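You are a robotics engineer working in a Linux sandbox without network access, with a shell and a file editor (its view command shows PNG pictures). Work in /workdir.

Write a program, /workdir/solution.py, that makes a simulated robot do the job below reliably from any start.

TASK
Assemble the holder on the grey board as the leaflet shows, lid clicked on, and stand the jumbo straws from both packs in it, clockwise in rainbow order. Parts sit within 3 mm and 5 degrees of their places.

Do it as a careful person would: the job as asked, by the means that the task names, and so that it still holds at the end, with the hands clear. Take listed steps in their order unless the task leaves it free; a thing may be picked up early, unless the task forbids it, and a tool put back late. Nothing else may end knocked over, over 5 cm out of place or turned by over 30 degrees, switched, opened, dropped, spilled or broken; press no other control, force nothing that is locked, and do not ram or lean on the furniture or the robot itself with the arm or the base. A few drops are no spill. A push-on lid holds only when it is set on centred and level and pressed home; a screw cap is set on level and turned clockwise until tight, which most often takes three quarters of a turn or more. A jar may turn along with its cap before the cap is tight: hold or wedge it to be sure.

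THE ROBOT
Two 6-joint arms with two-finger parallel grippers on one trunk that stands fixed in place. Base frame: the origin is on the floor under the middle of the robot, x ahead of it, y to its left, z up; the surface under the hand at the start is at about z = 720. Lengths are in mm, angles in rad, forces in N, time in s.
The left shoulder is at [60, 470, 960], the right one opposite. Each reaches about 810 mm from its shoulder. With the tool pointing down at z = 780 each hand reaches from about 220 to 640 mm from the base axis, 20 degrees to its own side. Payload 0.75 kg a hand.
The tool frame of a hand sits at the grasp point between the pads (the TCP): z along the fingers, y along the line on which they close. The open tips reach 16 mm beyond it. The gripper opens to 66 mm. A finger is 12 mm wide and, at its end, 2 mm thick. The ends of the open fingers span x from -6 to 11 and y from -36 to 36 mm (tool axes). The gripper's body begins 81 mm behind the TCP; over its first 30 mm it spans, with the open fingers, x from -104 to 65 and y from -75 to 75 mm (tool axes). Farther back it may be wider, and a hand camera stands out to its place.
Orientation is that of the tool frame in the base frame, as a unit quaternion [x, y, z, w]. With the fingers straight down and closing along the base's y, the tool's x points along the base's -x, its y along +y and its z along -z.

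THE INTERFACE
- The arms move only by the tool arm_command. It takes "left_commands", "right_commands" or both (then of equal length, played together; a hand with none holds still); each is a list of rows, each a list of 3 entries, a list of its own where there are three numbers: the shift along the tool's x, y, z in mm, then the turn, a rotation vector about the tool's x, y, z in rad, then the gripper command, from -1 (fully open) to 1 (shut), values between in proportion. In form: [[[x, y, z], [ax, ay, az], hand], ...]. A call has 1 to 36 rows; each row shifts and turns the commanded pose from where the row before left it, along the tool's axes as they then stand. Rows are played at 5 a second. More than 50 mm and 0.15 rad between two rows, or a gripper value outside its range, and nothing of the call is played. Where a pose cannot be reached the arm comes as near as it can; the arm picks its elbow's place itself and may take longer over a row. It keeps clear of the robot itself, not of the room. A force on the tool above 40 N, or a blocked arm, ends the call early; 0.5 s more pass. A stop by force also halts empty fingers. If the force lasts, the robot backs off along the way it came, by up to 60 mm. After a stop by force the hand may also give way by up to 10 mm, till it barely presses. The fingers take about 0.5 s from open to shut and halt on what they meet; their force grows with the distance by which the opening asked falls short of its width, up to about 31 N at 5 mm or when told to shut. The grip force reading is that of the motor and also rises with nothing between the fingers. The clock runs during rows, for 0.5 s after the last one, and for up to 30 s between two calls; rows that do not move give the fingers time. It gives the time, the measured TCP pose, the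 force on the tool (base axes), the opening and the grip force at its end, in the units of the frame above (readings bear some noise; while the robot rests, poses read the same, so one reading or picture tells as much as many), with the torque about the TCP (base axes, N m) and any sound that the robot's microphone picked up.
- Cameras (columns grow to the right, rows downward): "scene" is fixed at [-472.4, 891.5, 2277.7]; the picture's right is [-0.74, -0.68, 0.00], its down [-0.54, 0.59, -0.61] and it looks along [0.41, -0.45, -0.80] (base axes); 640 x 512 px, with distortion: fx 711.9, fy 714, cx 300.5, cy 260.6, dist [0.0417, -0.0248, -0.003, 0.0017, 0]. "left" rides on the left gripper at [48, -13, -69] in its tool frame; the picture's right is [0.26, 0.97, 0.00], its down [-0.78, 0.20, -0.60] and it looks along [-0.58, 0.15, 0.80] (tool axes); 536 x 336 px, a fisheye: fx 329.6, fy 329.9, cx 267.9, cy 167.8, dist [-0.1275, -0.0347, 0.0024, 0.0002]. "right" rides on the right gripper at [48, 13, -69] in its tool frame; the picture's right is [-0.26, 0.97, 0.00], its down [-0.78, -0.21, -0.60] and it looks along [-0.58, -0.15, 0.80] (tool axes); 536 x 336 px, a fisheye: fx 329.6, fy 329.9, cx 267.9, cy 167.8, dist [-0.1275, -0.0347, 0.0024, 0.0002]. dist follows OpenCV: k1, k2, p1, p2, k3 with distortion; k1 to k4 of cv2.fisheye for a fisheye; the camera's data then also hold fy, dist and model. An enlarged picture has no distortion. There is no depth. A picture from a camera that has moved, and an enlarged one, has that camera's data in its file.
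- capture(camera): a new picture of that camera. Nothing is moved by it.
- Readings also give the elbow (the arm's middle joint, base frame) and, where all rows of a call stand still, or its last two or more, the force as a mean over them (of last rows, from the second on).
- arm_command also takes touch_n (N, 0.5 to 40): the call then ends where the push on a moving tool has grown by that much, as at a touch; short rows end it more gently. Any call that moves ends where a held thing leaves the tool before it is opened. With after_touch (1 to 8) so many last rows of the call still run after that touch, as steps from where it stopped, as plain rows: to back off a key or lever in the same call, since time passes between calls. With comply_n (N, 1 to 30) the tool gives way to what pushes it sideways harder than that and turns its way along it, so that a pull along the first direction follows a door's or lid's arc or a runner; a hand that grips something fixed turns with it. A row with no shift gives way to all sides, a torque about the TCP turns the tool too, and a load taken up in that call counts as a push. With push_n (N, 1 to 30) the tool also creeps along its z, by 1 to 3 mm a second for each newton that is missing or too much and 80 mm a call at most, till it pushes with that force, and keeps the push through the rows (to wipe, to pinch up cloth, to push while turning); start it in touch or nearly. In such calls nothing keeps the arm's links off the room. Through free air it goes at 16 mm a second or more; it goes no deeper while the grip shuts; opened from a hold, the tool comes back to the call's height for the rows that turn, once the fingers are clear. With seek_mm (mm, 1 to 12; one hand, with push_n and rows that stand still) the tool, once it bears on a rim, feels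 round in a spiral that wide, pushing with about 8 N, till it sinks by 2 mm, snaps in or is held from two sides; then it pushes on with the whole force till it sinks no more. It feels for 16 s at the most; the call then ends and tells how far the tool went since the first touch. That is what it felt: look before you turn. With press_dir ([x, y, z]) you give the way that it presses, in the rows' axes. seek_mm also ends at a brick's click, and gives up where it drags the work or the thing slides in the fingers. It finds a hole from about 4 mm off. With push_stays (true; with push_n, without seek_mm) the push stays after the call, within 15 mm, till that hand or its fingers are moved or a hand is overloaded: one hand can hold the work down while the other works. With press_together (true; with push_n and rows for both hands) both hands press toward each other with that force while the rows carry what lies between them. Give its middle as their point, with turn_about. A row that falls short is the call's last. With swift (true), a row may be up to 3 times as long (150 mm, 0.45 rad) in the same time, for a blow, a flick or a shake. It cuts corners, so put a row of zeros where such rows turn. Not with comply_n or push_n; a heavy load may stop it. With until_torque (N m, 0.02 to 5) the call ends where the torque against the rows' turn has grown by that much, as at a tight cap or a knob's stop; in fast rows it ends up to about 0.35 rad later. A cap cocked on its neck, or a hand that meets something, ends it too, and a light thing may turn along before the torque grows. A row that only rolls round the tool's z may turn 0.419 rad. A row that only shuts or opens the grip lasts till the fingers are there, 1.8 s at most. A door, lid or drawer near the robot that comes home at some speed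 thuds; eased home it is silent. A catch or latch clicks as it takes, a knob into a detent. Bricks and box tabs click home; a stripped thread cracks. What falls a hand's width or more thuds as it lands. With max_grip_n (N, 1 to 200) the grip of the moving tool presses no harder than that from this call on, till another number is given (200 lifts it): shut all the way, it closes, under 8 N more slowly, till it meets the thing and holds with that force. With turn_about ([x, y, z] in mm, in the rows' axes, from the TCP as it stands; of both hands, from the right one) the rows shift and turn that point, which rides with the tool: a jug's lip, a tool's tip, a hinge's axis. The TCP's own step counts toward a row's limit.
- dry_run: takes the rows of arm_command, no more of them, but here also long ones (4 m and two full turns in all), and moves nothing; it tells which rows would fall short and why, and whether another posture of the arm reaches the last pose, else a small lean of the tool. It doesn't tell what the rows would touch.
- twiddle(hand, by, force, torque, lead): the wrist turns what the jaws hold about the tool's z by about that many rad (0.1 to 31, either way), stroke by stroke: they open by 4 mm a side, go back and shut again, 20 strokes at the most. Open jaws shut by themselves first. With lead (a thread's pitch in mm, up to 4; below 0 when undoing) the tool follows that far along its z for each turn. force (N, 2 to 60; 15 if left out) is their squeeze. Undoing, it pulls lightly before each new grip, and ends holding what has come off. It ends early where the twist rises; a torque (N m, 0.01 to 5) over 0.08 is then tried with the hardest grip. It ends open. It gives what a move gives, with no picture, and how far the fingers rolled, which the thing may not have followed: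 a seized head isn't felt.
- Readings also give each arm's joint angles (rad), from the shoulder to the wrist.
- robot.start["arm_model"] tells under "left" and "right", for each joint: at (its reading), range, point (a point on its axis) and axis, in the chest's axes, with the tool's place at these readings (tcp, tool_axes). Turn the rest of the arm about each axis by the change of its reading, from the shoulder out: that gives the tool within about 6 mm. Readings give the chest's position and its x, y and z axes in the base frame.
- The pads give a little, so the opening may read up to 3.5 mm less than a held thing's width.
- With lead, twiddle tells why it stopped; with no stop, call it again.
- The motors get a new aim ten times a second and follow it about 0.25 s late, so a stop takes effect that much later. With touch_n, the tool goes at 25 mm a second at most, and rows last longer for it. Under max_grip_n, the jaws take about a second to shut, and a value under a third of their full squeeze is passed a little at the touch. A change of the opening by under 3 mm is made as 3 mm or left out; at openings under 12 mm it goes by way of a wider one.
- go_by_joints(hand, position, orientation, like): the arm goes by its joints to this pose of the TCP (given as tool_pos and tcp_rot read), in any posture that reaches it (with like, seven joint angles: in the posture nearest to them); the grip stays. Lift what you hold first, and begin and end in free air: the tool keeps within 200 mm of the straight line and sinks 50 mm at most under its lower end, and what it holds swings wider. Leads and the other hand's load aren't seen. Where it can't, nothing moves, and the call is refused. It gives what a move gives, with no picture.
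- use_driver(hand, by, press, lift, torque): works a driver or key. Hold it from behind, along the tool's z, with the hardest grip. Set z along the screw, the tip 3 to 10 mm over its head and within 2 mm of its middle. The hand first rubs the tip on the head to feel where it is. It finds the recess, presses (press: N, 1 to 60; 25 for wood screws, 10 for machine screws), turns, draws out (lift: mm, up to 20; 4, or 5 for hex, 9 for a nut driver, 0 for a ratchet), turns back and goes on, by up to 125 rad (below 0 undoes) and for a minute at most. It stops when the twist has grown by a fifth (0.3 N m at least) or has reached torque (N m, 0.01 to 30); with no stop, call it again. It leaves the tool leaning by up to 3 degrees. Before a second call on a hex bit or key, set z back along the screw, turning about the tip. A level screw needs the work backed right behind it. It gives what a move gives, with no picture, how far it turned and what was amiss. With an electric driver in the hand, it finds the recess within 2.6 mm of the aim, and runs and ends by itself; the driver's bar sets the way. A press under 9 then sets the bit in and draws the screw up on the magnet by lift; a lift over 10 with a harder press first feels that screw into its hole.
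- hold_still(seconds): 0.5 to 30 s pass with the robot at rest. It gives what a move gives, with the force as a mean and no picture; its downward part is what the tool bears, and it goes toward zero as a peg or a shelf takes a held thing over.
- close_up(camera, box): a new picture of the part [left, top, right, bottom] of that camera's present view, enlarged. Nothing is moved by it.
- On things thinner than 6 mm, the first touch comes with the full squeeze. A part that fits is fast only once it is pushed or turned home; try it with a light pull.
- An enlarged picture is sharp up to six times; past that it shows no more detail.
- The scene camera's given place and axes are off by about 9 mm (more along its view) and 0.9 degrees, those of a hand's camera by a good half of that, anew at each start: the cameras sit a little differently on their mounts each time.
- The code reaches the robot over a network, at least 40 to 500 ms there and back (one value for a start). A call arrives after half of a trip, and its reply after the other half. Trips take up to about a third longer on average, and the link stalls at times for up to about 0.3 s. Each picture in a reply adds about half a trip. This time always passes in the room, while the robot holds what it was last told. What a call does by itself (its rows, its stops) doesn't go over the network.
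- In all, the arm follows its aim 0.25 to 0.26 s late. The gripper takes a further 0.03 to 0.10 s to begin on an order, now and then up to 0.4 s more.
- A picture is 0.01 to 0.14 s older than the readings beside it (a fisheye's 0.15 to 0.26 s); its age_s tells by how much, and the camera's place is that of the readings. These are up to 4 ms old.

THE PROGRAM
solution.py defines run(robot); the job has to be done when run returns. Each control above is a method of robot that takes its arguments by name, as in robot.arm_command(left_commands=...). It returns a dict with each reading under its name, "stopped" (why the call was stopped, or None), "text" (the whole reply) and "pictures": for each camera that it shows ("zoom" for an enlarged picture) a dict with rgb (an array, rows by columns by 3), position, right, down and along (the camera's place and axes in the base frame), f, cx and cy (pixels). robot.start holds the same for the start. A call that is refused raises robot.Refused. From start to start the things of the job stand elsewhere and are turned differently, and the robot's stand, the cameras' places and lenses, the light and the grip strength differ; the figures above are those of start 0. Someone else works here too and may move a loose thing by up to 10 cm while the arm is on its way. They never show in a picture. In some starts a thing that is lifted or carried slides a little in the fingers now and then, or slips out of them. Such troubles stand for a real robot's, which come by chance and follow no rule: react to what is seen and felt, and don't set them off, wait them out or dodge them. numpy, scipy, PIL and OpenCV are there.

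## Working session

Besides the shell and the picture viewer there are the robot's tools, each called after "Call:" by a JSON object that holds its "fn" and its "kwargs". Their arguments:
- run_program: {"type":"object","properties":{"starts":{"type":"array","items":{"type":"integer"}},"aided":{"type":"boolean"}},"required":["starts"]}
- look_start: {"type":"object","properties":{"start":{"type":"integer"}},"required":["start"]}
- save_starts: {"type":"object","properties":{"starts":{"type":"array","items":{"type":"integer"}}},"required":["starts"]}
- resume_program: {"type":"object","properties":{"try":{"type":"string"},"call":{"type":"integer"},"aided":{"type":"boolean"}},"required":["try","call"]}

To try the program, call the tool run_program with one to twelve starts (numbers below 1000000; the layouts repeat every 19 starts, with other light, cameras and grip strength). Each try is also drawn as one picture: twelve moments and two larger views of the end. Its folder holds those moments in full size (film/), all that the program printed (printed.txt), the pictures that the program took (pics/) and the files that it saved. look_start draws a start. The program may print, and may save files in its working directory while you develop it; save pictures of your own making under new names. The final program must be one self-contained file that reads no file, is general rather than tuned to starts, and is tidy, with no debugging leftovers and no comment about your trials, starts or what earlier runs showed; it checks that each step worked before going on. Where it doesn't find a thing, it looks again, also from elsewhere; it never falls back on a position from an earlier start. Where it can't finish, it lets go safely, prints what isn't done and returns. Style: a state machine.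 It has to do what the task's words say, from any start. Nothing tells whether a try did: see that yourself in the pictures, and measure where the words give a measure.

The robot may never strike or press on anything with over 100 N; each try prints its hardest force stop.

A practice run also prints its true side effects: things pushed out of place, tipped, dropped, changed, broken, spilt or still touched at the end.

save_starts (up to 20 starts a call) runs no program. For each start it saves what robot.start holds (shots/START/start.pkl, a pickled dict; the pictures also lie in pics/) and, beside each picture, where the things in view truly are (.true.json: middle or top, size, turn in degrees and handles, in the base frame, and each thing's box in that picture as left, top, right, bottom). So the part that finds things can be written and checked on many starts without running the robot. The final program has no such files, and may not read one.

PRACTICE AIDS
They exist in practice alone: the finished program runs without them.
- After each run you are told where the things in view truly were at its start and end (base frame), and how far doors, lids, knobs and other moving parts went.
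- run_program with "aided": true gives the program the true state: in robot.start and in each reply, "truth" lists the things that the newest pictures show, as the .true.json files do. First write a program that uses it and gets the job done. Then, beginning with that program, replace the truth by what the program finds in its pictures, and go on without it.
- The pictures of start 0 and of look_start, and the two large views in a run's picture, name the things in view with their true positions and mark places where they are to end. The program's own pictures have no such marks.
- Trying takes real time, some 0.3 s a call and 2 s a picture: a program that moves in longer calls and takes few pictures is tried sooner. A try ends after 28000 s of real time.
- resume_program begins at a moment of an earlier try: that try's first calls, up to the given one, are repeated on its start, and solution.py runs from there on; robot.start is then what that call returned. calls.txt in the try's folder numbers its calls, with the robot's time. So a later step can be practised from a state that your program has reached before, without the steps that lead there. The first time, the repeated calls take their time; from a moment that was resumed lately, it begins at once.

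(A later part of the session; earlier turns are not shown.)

```bash
cd /workdir; cat src/f_job.py
```

```text
# ----------------------------------------------------------------- the job

# How far a pose may be from its guess: turns about and shifts along the thing's own axes.
UNCALIBRATED = (0.05, 0.05, 0.2, 40, 40, 25)
LOOSE = (0.08, 0.08, 0.08, 8, 8, 8)
FALLEN = (0.001, 0.08, 0.08, 8, 8, 8)
HELD = (0.004, 0.01, 0.001, 1, 1, 0.3)

PINCH = np.array([0.0, 0.0, 7.0])    # where the pads hold a thing, in the tool frame
SWINGS = pose(spin(1, np.radians(np.arange(-15, 15.1, 1.0))), PINCH) @ pose(p=-PINCH)    # of a thing so held
STAND_OFF = pose(p=[20, 0, -60])    # from a grip to where the hand's camera shows what is to be gripped
STRAW_OPENING = 22.0
MOST_SETBACKS = 8    # for each part


def pinching(R, point):
    return pose(R, point - R @ PINCH)


def effort(strain):
    """The cost of working near the joints' limits."""
    return np.where(strain < 0.92, np.maximum(strain, 0) ** 2 + 12 * np.maximum(strain - 0.65, 0), np.inf)


# Ways to grip a lying straw, in its frame: tilted toward its tip and rolled round it.
TILTS, ROLLS = grid(np.radians([20, 15, 10, 25, 30, 0]), np.radians([0, 14, -14]))
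STRAW_GRIPS = pinching(Pack.slot(0)[:3, :3].T @ spin(0, ROLLS) @ tool_axes(0.0, TILTS), [3, 0, Straw.handle])
STRAW_GRIP_COST = np.abs(TILTS - np.radians(21)) * 2.5 + np.abs(ROLLS) * 2.5


class Job:
    """The state machine: each state does one step, checks it and gives the next state."""

    def __init__(self, robot):
        self.robot = robot
        self.left, self.right = self.arms = [Arm(robot, "left"), Arm(robot, "right")]
        self.left.other, self.right.other = self.right, self.left
        self.cup, self.insert, self.lid, self.leaflet = Cup(), Insert(), Lid(), Leaflet()
        self.packs = [Pack("left pack"), Pack("right pack")]
        self.room = Room(self.arms, [self.cup, self.insert, self.lid, self.leaflet, *self.packs])
        self.calibration = Calibration(self.arms)
        self.to_do = [self.insert, self.lid] + [Straw(c, pack) for c in RAINBOW for pack in self.packs]
        self.part = self.arm = None    # what is being put in place, and by which arm
        self.goal = self.taken_from = self.front = None
        self.setbacks = self.slides = 0

    def run(self, state=None):
        state = state or self.survey
        while state:
            self.room.variety = min(self.setbacks, 3) * 2.0
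            try:
                state = state()
            except (Setback, self.robot.Refused) as setback:
                print(f"Setback: {setback}")
                self.setbacks += 1
                state = self.recover if self.setbacks < MOST_SETBACKS + 3 else None
        print("Not done: " + ", ".join(part.name for part in self.to_do) if self.to_do else "Done.")

    # ---- looking

    def cover(self, thing):
        """Cylinders that may hide a thing or pass for it: other straws, and what the hands hold."""
        cylinders = [] if thing is self.lid else self.lid.standing()
        if isinstance(thing, FallenStraw):
            cylinders += [straw for pack in self.packs for straw in pack.lying()]
        return cylinders + [(arm.tool() @ arm.hold @ T, radius, length) for arm in self.arms
                            if arm.held not in (None, thing) for T, radius, length in arm.held.bulk]

    def search(self, arm, thing, guess, spread):
        """Look for a resting thing from afar: round the guess first, then farther out."""
        for offset in [(0, 0), *ring(160, 6)]:
            around = shifted(guess, [*offset, 0])
            marks = apply(around, thing.marks)
            area = np.concatenate([marks + [*step, 0] for step in ring(90, 4)])
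            try:
                self.room.watch(arm, area, (420, 480, 540), thing.slopes, [thing])
            except Setback:
                continue
            view = arm.look(area, 60)
            fit = thing.spot(view, around, 170, spread, self.cover(thing))
            if fit:
                return view, fit
        raise Setback(f"the {thing.name} is not to be seen")

    def sight(self, arm, thing, reach, spread, details=(), **wishes):
        """Look at a resting thing from close by; search for it if it is not where it was.

        details: further points of the thing that the picture should show."""
        guess = thing.at_rest(thing.T)
        for _ in range(3):
            marks = apply(guess, [*thing.marks, *details])
            self.room.watch(arm, marks, thing.distances, thing.slopes, [thing], **wishes)
            view, cover = arm.look(marks, 1.5 * reach), self.cover(thing)
            fit = thing.spot(view, guess, reach, spread, cover) or thing.track(view, [guess], reach, spread, cover)
            if fit:
                return view, fit
            thing.T = guess = thing.at_rest(self.search(arm, thing, guess, spread)[1].T)
            wishes["avoid"] = [view.cam]
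        raise Setback(f"the {thing.name} is not seen clearly")

    def locate(self, arm, thing, near=None, details=()):
        """Measure where a resting thing is, if possible from a posture like the joint readings near."""
        prefer = None if near is None else lambda q, cams: np.nan_to_num(
            np.linalg.norm((q - near) * JOINT_COST, axis=1))
        view, fit = self.sight(arm, thing, 15, thing.resting, details, prefer=prefer)
        thing.T = thing.at_rest(fit.T)
        return view

    def measure(self, arm, thing, spread):
        """The pose of a thing that may not lie level, from two sides."""
        views, fits = [], []
        for _ in range(2):
            view, fit = self.sight(arm, thing, 15, spread, avoid=[view.cam for view in views])
            thing.T, views, fits = fit.T, views + [view], fits + [fit]
        return fuse(views, fits, thing.edges, thing.T, spread, self.cover(thing)).T

    def practise(self, arm, thing, distances=None):
        """Add a sighting to the calibration, from a posture unlike the earlier ones."""
        earlier = np.array([s[2] for s in self.calibration.sightings if s[0] is arm])
        scale = np.array([1.0, 1.5, 1.5, 1.0, 1.0, 0.6])
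        seen = copy.copy(thing)
        seen.distances = distances or thing.distances
        view, fit = self.sight(arm, seen, 25, UNCALIBRATED, prefer=lambda q, cams: -2 * np.minimum(
            cdist(q * scale, earlier * scale).min(1), 1.3))
        self.calibration.add(thing, view, fit)

    def view_of(self, target, points, renew=False):
        """A picture by the free hand, whose pose is set right by the target in it; None if that is not seen."""
        view = self.arm.other.look(points, 20)
        fit = target.track(view, [target.T], 8, target.resting, self.cover(target))
        if fit and renew:
            target.T = target.at_rest(fit.T)
        if fit:
            view.cam = target.T @ invert(fit.T) @ view.cam
            return view

    @staticmethod
    def lying_straw(view, straw, guess, drawn=8):
        """The pose of a lying straw, which may be a little askew and up to drawn mm short of the guess."""
        model = straw_model(straw.colour, 0, 100)
        ends = lambda eye: model(eye)[:1] * 4 + model(eye)[1:]
        starts = shifted(guess, np.outer(np.arange(8, -drawn - 1, -4), guess[:3, 2]))
        start = sweep(view, ends, starts, 7.5, 1.5, 2.0)[0]
        fit = Fit([view], model, start, (0.05, 0.002, 0.001, 0.3, 4, 4), reach=4.0)
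        if fit.share < 0.6 or fit.count < 20:
            raise Setback(f"the {straw.name} is not seen where it lay")
        return fit.T

    def stayed(self, straw):
        """Whether the free hand sees that the pack has not followed the straw that was drawn."""
        watcher, pack, tried, fit = self.arm.other, copy.copy(straw.pack), [], None
        pack.slots = {k: colour for k, colour in pack.slots.items() if k != straw.slot}
        marks = apply(pack.T, np.r_[pack.marks, pack.stripe, [pack.stripe.mean(0)] * 4])
        while not fit and len(tried) < 3:
            self.room.watch(watcher, marks, (420, 520, 620), (35, 48, 62), [straw.pack], avoid=tried)
            view = watcher.look(marks, 35)
            tried.append(view.cam)
            fit = pack.spot(view, pack.T @ pose(p=[-45, 0, 0]), 70, pack.resting, self.cover(pack))
        self.room.park(watcher)
        say("  stayed", len(tried), fit and untwist(invert(pack.T) @ fit.T) * [57.3, 57.3, 57.3, 1, 1, 1])
        return fit and apply(invert(pack.T) @ fit.T, apply(Pack.slot(straw.slot), straw.tip))[0] > STRAW_LENGTH - 18

    # ---- planning

    def next_hole(self):
        """The holes are filled clockwise, from the one that is nearest to the leaflet."""
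        turn = heading_of(self.leaflet.T[:3, 0]) - heading_of(self.lid.T[:3, 0])
        first = next(iter(self.lid.straws), round(turn / self.lid.period))
        return (first - len(self.lid.straws)) % 12

    def stops(self, arm):
        """Where the part's tip is looked at, where it is about to go in, and how far in it has to go."""
        part = self.part
        if isinstance(part, Straw):
            hole = self.lid.hole(self.next_hole())
            return hole + [32 * unit(hole - self.lid.T[:3, 3]) + 35 * UP, 7 * UP, -70 * UP]
        rim = self.cup.T[:3, 3] + part.foot * UP
        depth = Cup.depth - 16 if part is self.insert else Cup.height + Lid.foot - Lid.seated
        return rim + [35 * UP + 45 * level(heading_of(arm.shoulder - rim)), 8 * UP, -depth * UP]

    def ways_in(self, arm, holds, slack=0.0):
        """The part's poses at its stops for each turn about its axis, and their cost for each hold."""
        part, stops = self.part, self.stops(arm)
        if isinstance(part, Straw):
            # Beside its hole a straw leans, so that the arm need not reach so far.
            leans = exp_rot(np.outer([0.1, 0, 0], unit(np.cross(stops[0] - stops[1], UP))))
            turns, axes = np.zeros(36), leans[:, None] @ spin(2, np.arange(36) * np.pi / 18) @ spin(0, np.pi)
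        else:
            turns = np.arange(-3, 4) * np.pi / 6
            axes = spin(2, part.yaw + turns)
        poses = pose(axes, stops[:, None] - axes @ part.tip)
        q = arm.joints_for(poses[:, None] @ invert(holds)[:, None])
        clearance = self.room.clearance(arm, q, [arm.other, part], loaded=False, opening=part.width + 10).min(0)
        cost = 0.5 * np.abs(q[..., 4] - 1.0).max(0) + np.maximum(25 - clearance, 0) / 50 + 0.5 * np.abs(turns)
        return poses, np.where(clearance > 2 - 30 * slack, cost + effort(arm.strain(q).max(0) - slack), np.inf)

    def plan_part_grip(self):
        """The arm, and the tool's pose in the part's frame, with which it is best taken to the cup."""
        part = self.part
        heading, tilt = grid(np.arange(12) * np.pi / 6, np.radians(np.arange(0, 46, 5)))
        grips, costs = pinching(tool_axes(heading, tilt), part.handle * UP), []
        for arm in self.arms:
            q = arm.joints_for(np.array([part.T @ grips, part.T @ grips @ STAND_OFF, shifted(part.T, 50 * UP) @ grips]))
            clearance = self.room.clearance(arm, q, [part, "table", arm.other], opening=part.width + 24).min(0)
            cost = 2 * tilt + 0.1 * np.abs(q[0, :, 5]) + np.maximum(25 - clearance, 0) / 50
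            cost = np.where(clearance > 3, cost + effort(arm.strain(q).max(0)), np.inf)
            if np.isfinite(cost).any():
                cost[np.isfinite(cost)] += self.ways_in(arm, invert(grips[np.isfinite(cost)]))[1].min(1)
            costs.append(cost - 0.1 * (arm is self.arm))
        side, best = np.unravel_index(np.argmin(costs), np.shape(costs))
        if np.isinf(costs[side][best]):
            raise Setback(f"neither arm can take the {part.name} to the cup")
        return self.arms[side], grips[best]

    def straw_grip_costs(self, stations):
        """What speaks against each grip on a straw that is looked at in the first pose and held in the others."""
        arm = self.arm
        ignore = ["table", arm.other] + [self.part.pack] * (self.part.slot is not None)
        q = arm.joints_for(np.r_[[stations[0] @ STRAW_GRIPS @ STAND_OFF], stations[1:, None] @ STRAW_GRIPS])
        clearance = self.room.clearance(arm, q, ignore, opening=STRAW_OPENING).min(0)
        clearance = np.minimum(clearance, self.room.gap(stations[:, :3, 3], ignore).min() - STRAW_RADIUS)
        cost = STRAW_GRIP_COST + np.maximum(19 - clearance, 0) ** 2 / 45 + effort(arm.strain(q).max(0))
        return np.where(clearance > 5, cost, np.inf)

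    def draw_costs(self, T, way=Pack.pull):
        """What speaks against each grip for drawing a straw that lies at T by so many mm."""
        _, _, half, _, out = Pack.draw(T, way)
        return self.straw_grip_costs(np.array([T, T, half, out, shifted(out, 50 * UP)]))

    def carry_costs(self):
        """What speaks against each grip for standing the straw in its hole."""
        costs = self.ways_in(self.arm, invert(STRAW_GRIPS))[1].min(1)
        if np.isinf(costs.min()):
            raise Setback(f"the {self.arm.side} arm does not reach the hole for the {self.part.name}")
        return costs - costs.min()

    def better_place(self, here):
        """Where to slide the pack so that the straw, and if possible the others, can be drawn clear.

        here: the cost of drawing it where it lies. Gives None if that is good enough, or the best.
        The last straw is drawn near to where the pack was found, since the pack stays there."""
        pack, carrying, best, least = self.part.pack, self.carry_costs(), None, np.inf
        others = [k for k in pack.slots if k != self.part.slot]

        def untidiness(T):
            return max(pack.astray(T) - 0.76, 0) * (3 if others else 30)

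        here += untidiness(pack.T)
        for T, way in pack.places(self.front + 65) if here > 2.8 + self.slides else ():
            cost = way / 25 + untidiness(T)
            if cost < least:
                own = (self.draw_costs(T @ Pack.slot(self.part.slot)) + carrying).min()
                cost += 1.5 * own if own + untidiness(T) < here - 1 else np.inf
            if cost < least:
                cost += sum(min(self.draw_costs(T @ Pack.slot(k)).min(), 3) for k in others) / 2
            if cost < least:
                best, least = T, cost
        return best

    def lowest(self, point):
        """The lowest place of the held part's tip, from this point up, at which the hand can let go."""
        arm, places = self.arm, point + np.outer(np.arange(0, 60, 2), UP)
        axes = (arm.tool() @ arm.hold)[:3, :3]
        q = arm.joints_for(pose(axes, places - axes @ self.part.tip) @ invert(arm.hold))
        free = self.room.clearance(arm, q, [arm.other], loaded=False, opening=self.part.width + 10) > 3.5
        return places[np.argmax(free) if free.any() else -1]

    # ---- handling

    def close_on(self, part, grip, opening, along=0.0):
        """See from just above that a part is still there, come down on it and shut the fingers.

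        along: how far along the part's axis the fingers go on between looking and gripping."""
        arm = self.arm
        self.room.go(arm, arm.joints_for(part.T @ grip @ STAND_OFF))
< truncated lines 278-426 >
....other)
        slot, before = Pack.slot(straw.slot), pack.T
        view = self.locate(arm, pack, arm.joints_for(pack.T @ slot @ STRAW_GRIPS[0]),
                           apply(slot, np.outer([-8, 20, 45, 70], UP)))
        if np.linalg.norm(apply(pack.T, pack.middle) - apply(before, pack.middle)) > 20:
            pack.home = pack.T @ invert(before) @ pack.home    # someone else has moved it
        straw.T = self.lying_straw(view, straw, pack.T @ slot, 90)
        costs = self.draw_costs(straw.T, pack.way_out(straw)) + self.carry_costs()
        self.goal = self.better_place(costs.min()) if self.slides < 4 else None
        if self.goal is not None:
            return self.slide_pack
        if np.isinf(costs.min()):
            raise Setback(f"there is no room to draw the {straw.name}")
        self.close_on(straw, STRAW_GRIPS[costs.argmin()], STRAW_OPENING)
        return self.draw_straw

    def draw_straw(self):
        """Draw the straw out of the sleeve. If the pack comes along, it is pushed back."""
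        arm, straw, pack = self.arm, self.part, self.part.pack
        way = pack.way_out(straw)
        askew = wrap(heading_of(pack.T[:3, 0]) - heading_of(straw.T[:3, 2]))
        if abs(askew) > 0.04:
            # Its tip is up on a tooth of the inner comb: turn it back before it is lowered.
            straw.T = straw.T @ Pack.about_comb(spin(0, askew), way)
            self.pull([straw.T @ invert(arm.hold)])
            arm.hold = arm.hold @ Pack.about_comb(spin(1, 0.04), way)
        stops = Pack.draw(straw.T, way) @ invert(arm.hold)
        self.pull(stops)
        if not self.stayed(straw):
            self.pull(stops[-2::-1])
            raise Setback(f"the {straw.name} sticks in it")
        del pack.slots[straw.slot]
        return self.lift()

    def pick_up_straw(self):
        """Find a straw that has fallen from the fingers, and take it up by either end with the fingertips."""
        arm, straw, fallen = self.arm, self.part, FallenStraw(self.part)
        self.room.park(arm.other)
        ends = self.measure(arm, fallen, FALLEN) @ fallen.ends
        straw.T, higher = ends[0], pose(p=[2, 0, 0])
        costs = [self.straw_grip_costs(shifted(T @ higher, np.outer([0, 0, 50], UP))) for T in ends]
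        end, best = np.unravel_index(np.argmin(costs + self.carry_costs()), np.shape(costs))
        if np.isinf(costs[end][best]):
            raise Setback(f"the fallen {straw.name} cannot be reached")
        straw.T = ends[end]
        self.close_on(straw, higher @ STRAW_GRIPS[best], STRAW_OPENING)
        return self.lift()

    def slide_pack(self):
        """Slide the pack to its goal by the straw that is best to get at.

        Held between the combs, the straw stays in both notches. It has some play, so it turns a little farther."""
        arm, pack, middle = self.arm, self.part.pack, pose(p=Pack.middle)
        self.slides += 1
        along = Pack.comb + 28 - Straw.handle
        play = pose(spin(2, np.clip(heading_of((invert(pack.T) @ self.goal)[:3, 0]), -0.06, 0.06)))
        ends = np.array([pack.T @ middle, self.goal @ middle @ play])
        stations = np.r_[[pack.T], ends @ pose(p=[along, 0, 0] - Pack.middle)]
        costs = {k: self.straw_grip_costs(stations @ Pack.slot(k)) + 0.05 * abs(k - 2.5) for k in pack.slots}
        slot = min(costs, key=lambda k: costs[k].min())
        if np.isinf(costs[slot].min()):
            raise Setback(f"the {pack.name} cannot be reached")
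        handle = Straw(pack.slots[slot], pack)
        handle.T = pack.T @ Pack.slot(slot)
        self.close_on(handle, STRAW_GRIPS[costs[slot].argmin()], STRAW_OPENING, along)
        path = blend(*ends, 3, 0.02) @ invert(ends[0]) @ arm.tool()
        for leg in np.array_split(path, min(4, len(path))):
            arm.follow(arm.joints_for(leg))
            arm.settle(leg[-1][:3, 3], within=(2.0, 2.0, 1.0), tries=2)
        pack.T = self.goal
        self.let_go(STRAW_OPENING, 50 * unit(UP - 0.7 * arm.tool()[:3, 2]))
        return self.grip_straw

    # ---- states: putting it in place

    def carry(self):
        """Bring the part to where it is looked at, above the cup or beside its hole."""
        arm, part = self.arm, self.part
        self.check_hold()
        poses, costs = self.ways_in(arm, arm.hold[None], slack=0.1)
        if np.isinf(costs.min()):
            raise Setback(f"the {part.name} cannot be brought upright to its place")
        self.goal = poses[0, costs.argmin()]
        self.room.go(arm, arm.joints_for(self.goal @ invert(arm.hold)))
        self.check_hold()
        return self.align

    def align(self):
        """Let the free hand look from two sides or more at how the part lies in the fingers."""
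        arm, part = self.arm, self.part
        target = self.lid if isinstance(part, Straw) else self.cup
        points = np.r_[apply(arm.tool() @ arm.hold, part.marks), apply(target.T, target.marks),
                       self.stops(arm)[1] + np.outer([0, 10, 25], UP)]
        views, fits, tried = [], [], []
        for _ in range(5):
            self.room.watch(arm.other, points, (280, 340), part.held_slopes, avoid=tried)
            tried.append(arm.other.tool() @ arm.other.eye())
            view, before = self.view_of(target, points, not views), target.T
            self.check_hold()
            if not view and len(tried) > len(views) + 1:
                self.locate(arm.other, target)
                if np.linalg.norm((target.T - before)[:3, 3]) > 4:
                    raise Setback(f"the {target.name} is no longer where it was")
            fit = view and part.track(view, arm.tool() @ SWINGS @ arm.hold, 14, LOOSE, self.cover(part))
            if not fit:
                continue
            # Each view is kept in the tool frame, since the holding arm creeps between the pictures.
            view.cam, fit.T = invert(arm.tool()) @ view.cam, invert(arm.tool()) @ fit.T
            view.cover = [(invert(arm.tool()) @ T, radius, length) for T, radius, length in self.cover(part)]
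            views, fits = views + [view], fits + [fit]
            fit = len(fits) > 1 and part.accept(fuse(views, fits, part.edges, arm.hold, LOOSE, view.cover))
            if fit and fit.doubt(part.tip) < (0.35 if len(tried) < 3 else 0.6):
                arm.hold = fit.T
                return self.straighten
        raise Setback(f"the {part.name} is not seen clearly in the fingers")

    def straighten(self):
        """Bring the part to where it was meant to be; after a large turn it is looked at again."""
        arm, part = self.arm, self.part
        lean = np.arccos(min((arm.tool() @ arm.hold)[:3, 2] @ self.goal[:3, 2], 1))
        if lean > np.radians(8):
            return self.carry
        self.steer(apply(self.goal, part.tip), 5.0, 2.0, 0, self.goal[:3, 2])
        return self.set_insert if part is self.insert else self.set_lid if part is self.lid else self.stand_straw

    def set_insert(self):
        """Lower the insert into the cup and let it go just above the bottom."""
        arm, insert = self.arm, self.insert
        over_rim, seat = self.stops(arm)[1], apply(self.cup.T, (insert.foot - Cup.depth) * UP)
        self.steer(over_rim, 8.0, (0.8, 0.8, 3.0))
        for share in (0.2, 0.55, 0.85):
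            self.steer(over_rim + share * (self.lowest(seat) - over_rim), 6.0, (1.2, 1.2, 5.0), 2)
        self.steer(self.lowest(seat + 2.5 * UP), 3.0, (0.9, 0.9, 2.0), 3)
        insert.in_cup = True
        insert.T = insert.at_rest(arm.tool() @ arm.hold)
        self.let_go(insert.width + 10, 60 * UP)
        return self.check_insert

    def check_insert(self):
        """Look into the cup: the insert has to stand level in the middle of its bottom."""
        arm, insert, tried = self.arm, self.insert, []
        marks = np.r_[apply(insert.T, insert.marks * 0.8), apply(self.cup.T, self.cup.marks)]
        for arm in (arm, arm.other, arm):
            self.room.park(arm.other)
            self.room.watch(arm, marks, (260, 320), (72, 80, 88), [insert], avoid=tried)
            view = arm.look(marks)
            tried.append(view.cam)
            cup = self.cup.track(view, [self.cup.T], 8, Cup.resting)
            fit = cup and insert.track(view, [insert.T], 8, (0.03, 0.03, 0.1, 8, 8, 3))
            if fit:
                off = apply(invert(cup.T), fit.T[:3, 3]) - (insert.height - Cup.height) * UP
                say("  insert off", off, np.degrees(np.arccos(fit.T[2, 2])))
                self.cup.T, insert.T = self.cup.at_rest(cup.T), fit.T
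                if np.hypot(*off[:2]) < 2.8 and off[2] < 4 and fit.T[2, 2] > np.cos(np.radians(4)):
                    return self.tick_off()
                print("The insert is not seated: taking it up again.")
                return self.pick_part
        before = self.cup.T
        self.locate(arm, self.cup)
        insert.T = shifted(insert.T, (self.cup.T - before)[:3, 3])
        raise Setback("the insert is not seen in the cup")

    def set_lid(self):
        """Set the lid on the cup and press it down, harder and harder, until it clicks."""
        arm, lid = self.arm, self.lid
        _, over_rim, seat = self.stops(arm)
        self.steer(over_rim, 8.0, (0.8, 0.8, 3.0))
        self.steer(over_rim - 4 * UP, 2.0, (0.6, 0.6, 2.0))
        arm.heard, force = "", 0
        self.steer(seat, 2.0, 4.0, 0)
        lid.on_cup = True
        lid.T, arm.held = lid.at_rest(arm.tool() @ arm.hold), None
        while force < 34 and not lid.clicked:
            arm.press(3)
            force, lid.clicked = force + 3, bool(arm.heard)
            say("  press", force, (arm.tool() @ arm.hold)[:3, 3] - self.cup.T[:3, 3], np.array(DEV["reply"][arm.side + "_contact_force"]), arm.heard)
        arm.press(-force)
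        self.let_go(lid.width + 16, 50 * unit(UP - 0.7 * arm.tool()[:3, 2]))
        return self.check_lid

    def check_lid(self):
        """The lid has to have clicked, and to sit level at its full depth."""
        arm, lid = self.arm, self.lid
        lid.T = self.measure(arm, lid, LOOSE)
        lid.clicked |= "snap" in arm.heard
        say("  lid", lid.T[:3, 3] - self.cup.T[:3, 3], np.degrees(np.arccos(lid.T[2, 2])), lid.clicked)
        if not lid.clicked:
            print("The lid has not clicked: taking it up again.")
            return self.pick_part
        if abs(lid.T[2, 3] - lid.seated) > 3 or lid.T[2, 2] < np.cos(np.radians(2)):
            raise Setback("the lid is not seen to sit level on the cup")
        lid.T, self.cup.T, self.insert.T = lid.at_rest(lid.T), None, None
        return self.tick_off()

    def stand_straw(self):
        """Bring the tip over its hole, look once more, and let the straw down into the cup."""
        arm, straw, k = self.arm, self.part, self.next_hole()
        hole, marks = self.lid.hole(k), apply(self.lid.T, self.lid.marks)
        self.steer(hole + 8 * UP, 5.0, (1.0, 1.0, 2.5), 3)
        view = self.view_of(self.lid, np.r_[apply(arm.tool() @ arm.hold, straw.marks), marks])
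        guess = arm.tool() @ arm.hold
        fit = view and straw.accept(Fit([view], straw.edges, guess, HELD, self.cover(straw), 3.0))
        if not fit or np.hypot(*(apply(fit.T, straw.tip) - apply(guess, straw.tip))[:2]) > 2.5:
            raise Setback(f"the {straw.name} or the holder has shifted")
        arm.hold = invert(arm.tool()) @ fit.T
        # Short steps down keep the joints' friction on one side, so that the tip stays on its line.
        for height, tries in ((6.0, 1), (4.2, 2), (2.4, 5)):
            arm.settle(hole + height * UP, apply(arm.hold, straw.tip), (0.7, 0.7, 1.3), tries)
        if not self.steer(hole - 7 * UP, 2.0, (3.0, 3.0, 4.0), 0):
            raise Setback(f"the {straw.name} does not go into its hole")
        goal = self.lowest(hole + (STRAW_TOP + 20 - STRAW_LENGTH - hole[2]) * UP)
        for point in np.linspace(hole, goal, 3)[1:]:
            self.steer(point, 6.0, (2.0, 2.0, 4.0), 1)
        if not self.view_of(self.lid, marks):
            raise Setback("the holder is not seen under the straw")
        straw.hole, self.lid.straws[k] = k, straw.colour
        self.let_go(STRAW_OPENING, 40 * unit(UP - 0.7 * arm.tool()[:3, 2]))
        return self.check_straw

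    def stands(self, view, k):
        """Whether the view shows the top of a straw of the right colour where it belongs over hole k."""
        model = straw_model(self.lid.straws[k], 0, 45)
        foot = pose(spin(0, np.pi), self.lid.hole(k))
        leans = exp_rot(np.radians(np.stack(grid(*[np.arange(-4, 4.1, 1)] * 2, [0]), -1)))
        starts = foot @ pose(leans) @ upright(0, 0, Lid.seated - STRAW_TOP)
        T = sweep(view, model, starts, 1.2, 1.2, 1.5, across=True)[0]
        fit = Fit([view], model, T, (0.01, 0.01, 0.001, 1, 1, 1), self.lid.standing(k), 2.0)
        say("  stands", k, fit.share, fit.count, fit.T[:3, 3] - self.lid.hole(k))
        return fit.share > 0.6 and fit.count > 10

    def check_straw(self):
        """See that the straw stands in its hole."""
        watcher, k, tried = self.arm.other, self.part.hole, []
        points = np.r_[apply(self.lid.T, self.lid.marks), self.lid.hole(k) + np.outer([70, 90, 100, 108], UP)]
        for _ in range(3):
            view = self.view_of(self.lid, points)
            if view and self.stands(view, k):
                return self.tick_off()
            tried.append(watcher.tool() @ watcher.eye())
            self.room.park(self.arm)
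            self.room.watch(watcher, points, (280, 340), (33, 42, 55), avoid=tried)
        raise Setback(f"the {self.part.name} is not seen in its hole")

    # ---- states: setbacks and the end

    def recover(self):
        """Let go of what cannot be lifted and take the hands up into free air."""
        for arm in self.arms:
            part = arm.held
            if part and (not arm.grips(part) or isinstance(part, Straw) and part.slot is not None):
                T, arm.held = arm.tool() @ arm.hold, None
                part.T = T if isinstance(part, Straw) else part.at_rest(T)
            if not arm.held and arm.jaws > -1:
                arm.set_jaws(min(max(arm.opening + 10, STRAW_OPENING), FULL_OPENING))
            self.room.back_off(arm)
            if not arm.held:
                arm.set_jaws(FULL_OPENING, rows=1)
        if self.setbacks > MOST_SETBACKS:
            return self.give_up
        return self.choose if self.part else self.calibrate if self.leaflet.T is not None else self.survey

    def give_up(self):
        """Put what is held back where it was lifted."""
        arm = self.arm
        if arm and arm.held:
            self.room.park(arm.other)
            self.room.go(arm, arm.joints_for(self.taken_from[0]))
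            arm.line(self.taken_from[1], 4.0)
            self.let_go(self.part.width + 10, 50 * UP)
        return self.finish

    def finish(self):
        for arm in self.arms:
            self.room.park(arm)


def run(robot):
    Job(robot).run()
```

```bash
cd /workdir; sed -n 272,430p src/f_job.py
```

```text
    def close_on(self, part, grip, opening, along=0.0):
        """See from just above that a part is still there, come down on it and shut the fingers.

        along: how far along the part's axis the fingers go on between looking and gripping."""
        arm = self.arm
        self.room.go(arm, arm.joints_for(part.T @ grip @ STAND_OFF))
        if isinstance(part, Straw):
            seen = self.lying_straw(arm.look(apply(part.T, np.outer([-15, 100], UP)), 25), part, part.T)
        else:
            fit = part.track(arm.look(apply(part.T, part.marks)), [part.T], 6, part.resting, self.cover(part))
            seen = fit and fit.T
        if seen is None or np.linalg.norm((seen - part.T)[:3, 3]) > 10:
            raise Setback(f"the {part.name} is no longer where it was")
        part.T = pose(part.T[:3, :3], seen[:3, 3])
        T = part.T @ shifted(grip, along * UP)
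        arm.set_jaws(opening, rows=1)
        if along:
            arm.line(shifted(T, -50 * T[:3, 2]))
        for back in (22, 6):
            arm.line(shifted(T, -back * T[:3, 2]))
            arm.settle(apply(T, [0, 0, -back]), within=1.5, tries=2)
        arm.line(T, 3.0)
        if not arm.settle(T[:3, 3], within=1.0, tries=3) and not arm.settle(T[:3, 3], within=2.0, tries=4):
            raise Setback(f"the fingers do not get to the {part.name}")
        before = arm.q
        arm.set_jaws(0, rows=1, max_grip_n=part.squeeze)
        if not arm.grips(part):
            raise Setback(f"the fingers have missed the {part.name}")
        hold = invert(arm.tool((before + arm.q) / 2)) @ part.T    # the arm creeps while the fingers shut
        arm.held, arm.hold = part, shifted(hold, apply(hold, (part.handle + along) * UP) * [0, -1, 0])

    def lift(self, rise=50.0):
        self.taken_from = shifted(self.arm.tool(), np.outer([rise, 0], UP))
        self.arm.line(self.taken_from[0])
        return self.carry

    def check_hold(self):
        if not self.arm.grips(self.arm.held):
            raise Setback(f"the {self.arm.held.name} has slipped from the fingers")

    def steer(self, goal, pace, within, tries=4, axis=None):
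        """Bring the held part's tip to a goal, with its axis upright or as given; True if it got there."""
        arm, tip = self.arm, self.part.tip
        T = arm.tool() @ arm.hold
        axes = exp_rot(np.cross(T[:3, 2], UP * np.sign(T[2, 2]) if axis is None else axis)) @ T[:3, :3]
        arm.line(pose(axes, goal - axes @ tip) @ invert(arm.hold), pace)
        arrived = arm.settle(goal, apply(arm.hold, tip), within, tries)
        self.check_hold()
        return arrived

    def pull(self, stops):
        for T in stops:
            self.arm.follow(self.arm.joints_for(blend(self.arm.tool(), T, 6.0, 0.02)))
            self.arm.settle(T[:3, 3], within=(2.5, 2.5, 1.3), tries=2)
        self.check_hold()

    def let_go(self, opening, away):
        """Open the fingers a little, take them away by this shift, and open them fully."""
        arm = self.arm
        arm.held = None
        arm.set_jaws(opening)
        arm.line(shifted(arm.tool(), away))
        arm.set_jaws(FULL_OPENING, rows=1)

    # ---- states: getting to know the table and the arms

    def survey(self):
        """Find the holder's parts and the leaflet from high up."""
        for arm in self.arms:
            arm.take_up_aim()
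            T = arm.tool()
            arm.line(shifted(T, 60 * UP + 60 * level(heading_of(arm.shoulder - T[:3, 3]))), 20)
        self.room.park(self.right)
        x, y = 400.0, 270.0
        for arm, thing in ((self.left, self.lid), (self.left, self.cup), (self.right, self.insert)):
            if arm is self.right:
                self.room.park(self.left)
            view, fit = self.search(arm, thing, upright(x, y - 135, thing.height, -np.pi / 2), UNCALIBRATED)
            self.calibration.add(thing, view, fit)
            x, y = thing.T[:2, 3]
        for arm, things in ((self.right, (self.cup, self.insert)), (self.left, (self.lid, self.cup))):
            for thing in things * 2:
                self.practise(arm, thing, (340, 400, 460))
            if arm is self.right:
                self.room.park(arm)
        guess = upright(*self.cup.T[:2, 3] + [110, 0], TABLE)
        self.leaflet.T = self.leaflet.at_rest(self.search(self.left, self.leaflet, guess, UNCALIBRATED)[1].T)
        self.front = self.cup.T[0, 3] - 100    # the table reaches at least this far toward the robot
        self.room.keep_above(TABLE + 45)
        self.room.margin = 35.0
        return self.calibrate

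    def calibrate(self):
        """Look at the parts and packs from many postures, to learn each arm's reading errors."""
        for arm, pack, part in zip(self.arms, self.packs, (self.lid, self.insert)):
            self.room.park(arm.other)
            for thing in (part, part, part, self.cup, part, part):
                self.practise(arm, thing)
            guess = upright(*self.cup.T[:2, 3] + [20, 260 * arm.sign], pack.height, arm.sign * np.pi / 2)
            self.calibration.add(pack, *self.search(arm, pack, guess, UNCALIBRATED))
            for _ in range(2):
                self.practise(arm, pack)
            pack.name_colours(self.locate(arm, pack), pack.T)
            pack.home = pack.T
        self.locate(self.right, self.leaflet)
        if np.median(self.calibration.solve()) > 1.5:
            raise Setback("the sightings do not agree")
        self.room.keep_above(BOARD)
        self.room.margin = 20.0
        for part in (self.insert, self.lid):
            part.yaw = heading_of(part.T[:3, 0])
        return self.choose

    # ---- states: fetching a part

    def choose(self):
        """Go on with the next part, from wherever that is now."""
        if not self.to_do:
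            return self.finish
        part = self.part = self.to_do[0]
        if self.arm and self.arm.held:
            return self.carry
        if part is self.insert:
            return self.check_insert if part.in_cup else self.pick_part
        if part is self.lid:
            return self.check_lid if part.on_cup else self.pick_part
        if part.slot is not None:
            self.arm = self.arms[self.packs.index(part.pack)]
            return self.grip_straw
        return self.pick_up_straw if part.hole is None else self.check_straw

    def tick_off(self):
        self.to_do.remove(self.part)
        self.setbacks = self.slides = 0
        return self.choose

    def pick_part(self):
        """Take the insert or the lid from where it stands, or from the cup if it sits badly there."""
        part = self.part
        again = part.in_cup if part is self.insert else part.on_cup
        for look in (not again, False):
            self.arm, grip = self.plan_part_grip()
            self.room.park(self.arm.other)
            if look:
                self.locate(self.arm, self.cup)
                self.locate(self.arm, part, self.arm.joints_for(part.T @ grip))
        self.close_on(part, grip, part.width + 24)
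        self.setbacks += again
        part.in_cup = part.on_cup = False
        return self.lift(Cup.height + 20 + part.foot - part.T[2, 3]) if again else self.lift()

    def grip_straw(self):
        """Find the straw in its pack and grip its free end, if there is room to draw it."""
        arm, straw, pack = self.arm, self.part, self.part.pack
        self.room.park(arm.other)
        slot, before = Pack.slot(straw.slot), pack.T
        view = self.locate(arm, pack, arm.joints_for(pack.T @ slot @ STRAW_GRIPS[0]),
                           apply(slot, np.outer([-8, 20, 45, 70], UP)))
        if np.linalg.norm(apply(pack.T, pack.middle) - apply(before, pack.middle)) > 20:
```

```bash
cd /workdir; cat src/c_vision.py
```

```text
# ------------------------------------------------------------------ vision
# A model gives, for an eye in the thing's own frame, a list of edges (points, tangents,
# channel). The channel's value is higher on the left of the tangent, as the eye sees it.

RAINBOW = ("red", "orange", "yellow", "green", "blue", "purple")
# Hue in degrees, and how far off it a pixel may be.
HUES = {"red": (1, 17), "orange": (23, 17), "yellow": (52, 22), "green": (143, 28),
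        "blue": (216, 28), "purple": (265, 30), "holder": (105, 75), "amber": (40, 35)}


class View:
    """A hand camera's enlarged picture and the pose it was taken from."""

    def __init__(self, arm, picture):
        self.arm, self.f, self.centre = arm, picture["f"], np.array([picture["cx"], picture["cy"]])
        self.q = solve_joints(arm.shoulder, camera_pose(picture) @ invert(arm.mount))
        self.cam = arm.tool(self.q) @ arm.eye()
        rgb = cv2.GaussianBlur(picture["rgb"].astype(np.float32), (0, 0), 1.0)
        self.rgb = rgb / (cv2.GaussianBlur(rgb.mean(2), (0, 0), 10)[..., None] + 15)
        self.free, self.channels = self.past_hands(), {}

    def past_hands(self):
        """The pixels that the camera's own fingers and the other arm leave free."""
        height, width = self.rgb.shape[:2]
        u, v = np.meshgrid(np.linspace(0, width, 90), np.linspace(0, height, 90))
        rays = unit(np.dstack([(np.dstack([u, v]) - self.centre) / self.f, np.ones_like(u)]))
        middles, radii = self.arm.other.balls(self.arm.other.q, loaded=False)
        middles = apply(invert(self.cam), middles)
        beside = (middles ** 2).sum(1) - np.maximum(rays @ middles.T, 0) ** 2
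        blocked = self.arm.behind_fingers(rays) | (beside < (radii + 4) ** 2).any(-1)
        free = cv2.resize((~blocked).astype(np.float32), (width, height)) > 0.9
        return np.pad(free[3:-3, 3:-3], 3).astype(np.float32)

    def channel(self, name):
        """Brightness, or how much there is of any or of one colour; a minus turns it over."""
        if name.startswith("-"):
            return -self.channel(name[1:])
        if name not in self.channels:
            if name == "light":
                self.channels[name] = self.rgb.mean(2)
            elif name == "colour":
                self.channels[name] = np.ptp(self.rgb, axis=2)
            else:
                r, g, b = self.rgb.transpose(2, 0, 1)
                hue, width = np.radians(HUES[name])
                chroma = (r - (g + b) / 2 + 0.866j * (g - b)) * np.exp(-1j * hue)
                off = np.maximum(np.abs(chroma.imag) - 0.4 * np.tan(width) * chroma.real, 0)
                self.channels[name] = np.clip(
                    chroma.real - off / (0.6 * np.tan(width)), 0, None).astype(np.float32)
        return self.channels[name]

    def pixels(self, X):
        """Pixels of points given in the camera's frame."""
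        return X[..., :2] * (self.f / np.maximum(X[..., 2:], 1.0)) + self.centre

    def values(self, image, pixels):
        return cv2.remap(image, pixels.astype(np.float32).reshape(len(pixels), -1, 2), None,
                         cv2.INTER_LINEAR).reshape(pixels.shape[:-1] + image.shape[2:])

    def drops(self, channel, across, millimetre):
        """How steeply a channel falls along rows of pixels that run outward across an edge.

        For the channel "step" any change of colour counts. So it does on a glossy straw's flank,
        which mirrors its neighbours, if the straw's own colour lies a little farther in."""
        rgb = self.values(self.rgb, across)
        step = np.linalg.norm(rgb[:, :-4] - rgb[:, 4:], axis=2)
        if channel == "step":
            return step - 0.05
        profile = self.values(self.channel(channel), across)
        if channel not in RAINBOW:
            return profile[:, :-4] - profile[:, 4:]
        core = self.values(self.channel(channel), across[:, 2:-2] - 3 * millimetre[:, None])
        return step * np.clip((core - profile[:, 4:]) / 0.3, 0, 1)


def hidden(points, eye, cylinders):
    """Which points the cylinders (pose, radius, length along z) hide from the eye."""
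    out = np.zeros(len(points), bool)
    for T, radius, length in cylinders:
        p = apply(invert(T), points)
        d = apply(invert(T), eye) - p
        ends = np.sort((np.array([0.0, length]) - p[:, 2:]) / np.where(d[:, 2:] == 0, 1e-9, d[:, 2:]))
        first, last = np.maximum(ends[:, 0], 0), np.minimum(ends[:, 1], 1)
        s = np.clip(-(p * d)[:, :2].sum(1) / ((d[:, :2] ** 2).sum(1) + 1e-9), first, last)
        out |= (first < last) & (np.linalg.norm((p + s[:, None] * d)[:, :2], axis=1) < radius)
    return out


def circle(radius, z, count, centres=((0, 0),)):
    """Points, outward normals and tangents of circles about the z axis or other centres."""
    out = level(np.arange(count) * 2 * np.pi / count)
    points = np.concatenate([out * radius + [x, y, z] for x, y in centres])
    out = np.tile(out, (len(centres), 1))
    return points, out, np.cross(UP, out)


def ring(radius, count, turn=0.0):
    return radius * level(turn + np.arange(count) * 2 * np.pi / count)[:, :2]


def stroke(a, b, count, channel):
    s = (np.arange(count)[:, None] + 0.5) / count
    return (1 - s) * a + s * b, np.tile(unit(np.subtract(b, a)), (count, 1)), channel


def loop(points, channel):
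    """A closed edge through points that run anticlockwise round where the channel is high."""
    return points, unit(np.roll(points, -1, 0) - np.roll(points, 1, 0)), channel


def placed(model, T, eye):
    """The edges of a model that stands at T in the frame of the eye."""
    return [(apply(T, p), t @ T[:3, :3].T, channel) for p, t, channel in model(apply(invert(T), eye))]


def rim(eye, radius, z, top, count, channel):
    """The arc of a cylinder's top or bottom end that belongs to its silhouette."""
    points, out, along = circle(radius, z, count)
    sight = unit(eye - points)
    keep = (sight * out).sum(1) * (1 if (eye[2] > z) == top else -1) < 0.05
    return points[keep], along[keep] * np.sign(eye[2] - z), channel


def flanks(eye, radius, low, high, count, channel, taper=0.0):
    """The two straight sides of a cylinder's silhouette. taper: the radius's growth along z."""
    span = np.hypot(eye[0], eye[1])
    if span < 1.2 * radius:
        return []
    right, left = level(heading_of(eye) + np.array([1, -1]) * np.arccos(radius / span))
    low, high = ([side * (radius + taper * z) + z * UP for side in (right, left)] for z in (low, high))
    return [stroke(low[0], high[0], count, channel), stroke(high[1], low[1], count, channel)]


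def without(edges, eye, cylinders):
    seen = [~hidden(points, eye, cylinders) for points, _, _ in edges]
    return [(p[keep], t[keep], channel) for (p, t, channel), keep in zip(edges, seen)]


def sweep(view, model, starts, reach, step, gap, across=False):
    """Slide a model from each of some poses, level or across the line of sight.

    Gives the best pose and its score (0 to 1)."""
    steps = np.arange(-(reach // step), reach // step + 1) * step
    shifts = np.stack(grid(steps, steps, [0.0]), -1) @ (view.cam[:3, :3].T if across else np.eye(3))
    shifts = shifts[np.linalg.norm(shifts, axis=1) <= reach + step / 2]
    blur = 0.4 * step * view.f / np.linalg.norm(starts[0][:3, 3] - view.cam[:3, 3])
    images, best = {}, (starts[0], 0.0)
    for T in starts:
        eye, total, seen, count = apply(invert(T), view.cam[:3, 3]), np.zeros(len(shifts)), 0.0, 1
        for points, tangents, channel in model(eye):
            points, tangents = points[::3], tangents[::3]
            if len(points) and channel != "step":
                if channel not in images:
                    images[channel] = cv2.GaussianBlur(view.channel(channel), (0, 0), blur)
                out = gap * unit(np.cross(tangents, eye - points))
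                inner, outer = (view.pixels(apply(invert(view.cam) @ T, points + s * out)
                                            + (shifts @ view.cam[:3, :3])[:, None]) for s in (-1, 1))
                free = view.values(view.free, inner) * view.values(view.free, outer)
                drop = view.values(images[channel], inner) - view.values(images[channel], outer)
                total += (free * np.tanh(drop / 0.2)).sum(1)
                seen, count = seen + free.sum(1), count + len(points)
        score = 2 * total / (seen + count)
        if score.max() > best[1]:
            best = shifted(T, shifts[score.argmax()]), score.max()
    return best


def match_edges(view, model, T, cylinders, reach):
    """Look for each visible edge point within reach mm of where the pose T puts it.

    Gives, for each edge, the offsets found in pixels and their slopes by the pose's twist,
    and the number of points that should have been seen."""
    M, found, expected = invert(view.cam) @ T, [], 0
    for points, tangents, channel in model(invert(M)[:3, 3]):
        X = apply(M, points)
        keep = (X[:, 2] > 20) & ~hidden(apply(T, points), view.cam[:3, 3], cylinders)
        if keep.any():
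            keep &= view.values(view.free, view.pixels(X)) > 0.99
        if not keep.any():
            continue
        points, X, expected = points[keep], X[keep], expected + keep.sum()
        normal = unit(np.cross(X, tangents[keep] @ M[:3, :3].T)[:, :2])
        half = np.ceil(max(reach * view.f / X[:, 2].mean(), 2.0))
        s = np.arange(-half - 1.5, half + 2, 0.5)
        across = view.pixels(X)[:, None] + normal[:, None] * s[:, None]
        drop, s = view.drops(channel, across, normal * view.f / X[:, 2:]), s[2:-2]
        peak = (drop[:, 1:-1] >= drop[:, :-2]) & (drop[:, 1:-1] > drop[:, 2:]) & (drop[:, 1:-1] > 0.035)
        k = 1 + (peak * drop[:, 1:-1] * np.exp(-(s[1:-1] / half) ** 2)).argmax(1)
        a, b, c = (drop[np.arange(len(k)), k + i] for i in (-1, 0, 1))
        offset = s[k] + 0.25 * (c - a) / np.maximum(2 * b - a - c, 1e-6)
        slope = np.c_[normal, -(normal * X[:, :2]).sum(1) / X[:, 2]] * view.f / X[:, 2:] @ M[:3, :3]
        good = peak.any(1)
        found.append((offset[good], np.c_[np.cross(points, slope), slope][good], half))
    return found, expected


class Fit:
    """A model's pose fitted to its edges in some views, starting from a guess.

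    spread: how far the guess may be off, as a twist in the thing's frame. share: the part of
    the visible edge points that were found. weight: the pictures' information on the twist."""

    def __init__(self, views, model, guess, spread, cylinders=(), reach=4.0):
        self.T, prior = guess, np.diag(np.asarray(spread, float) ** -2)
        for scale in (1, 1, 0.7, 0.5, 0.3, 0.2, 0.1, 0.05):
            matches = [match_edges(v, model, self.T, cylinders, reach * scale) for v in views]
            edges = [edge for found, _ in matches for edge in found]
            self.expected, self.count = sum(n for _, n in matches), 0
            self.weight = np.zeros((6, 6))
            if edges:
                self.improve(edges, prior, untwist(invert(guess) @ self.T))
        self.share = self.count / max(self.expected, 1)

    def doubt(self, point):
        """How far off a point of the thing may be, going by the pictures alone."""
        slope = np.c_[np.cross(np.eye(3), point).T, np.eye(3)]
        return np.sqrt(np.linalg.eigvalsh(slope @ np.linalg.solve(self.weight + 1e-3 * np.eye(6), slope.T))[-1])

    def improve(self, edges, prior, gone):
        """One robust step. Each edge may also seem a little wider or narrower than it is."""
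        sizes = [len(offset) for offset, _, _ in edges]
        offset = np.concatenate([edge[0] for edge in edges])
        J = np.c_[np.concatenate([edge[1] for edge in edges]), np.repeat(np.eye(len(edges)), sizes, 0)]
        scale, x = np.repeat([edge[2] for edge in edges], sizes), np.zeros(J.shape[1])
        for shrink in (1.0, 0.6, 0.4, 0.3, 0.3):
            w = 1 / (1 + ((offset - J @ x) / (shrink * scale)) ** 2) ** 2 / (0.3 * scale) ** 2
            H, g = J.T @ (w[:, None] * J), J.T @ (w * offset)
            H[6:, 6:] += np.eye(len(edges)) / 0.6 ** 2
            self.weight = H[:6, :6] - H[:6, 6:] @ np.linalg.solve(H[6:, 6:], H[6:, :6])
            H[:6, :6] += prior
            g[:6] -= prior @ gone
            x = np.linalg.solve(H, g)
        self.T = self.T @ twist(x[:6])
        self.count = int((np.abs(offset - J @ x) < 1.2).sum())


def fuse(views, fits, model, guess, spread, cylinders=()):
    """One Fit to all the views, started from where the fits to the single views agree."""
    weight = sum(fit.weight for fit in fits) + np.diag(np.asarray(spread, float) ** -2)
    pull = sum(fit.weight @ untwist(invert(guess) @ fit.T) for fit in fits)
    return Fit(views, model, guess @ twist(np.linalg.solve(weight, pull)), spread, cylinders, 2.5)
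```

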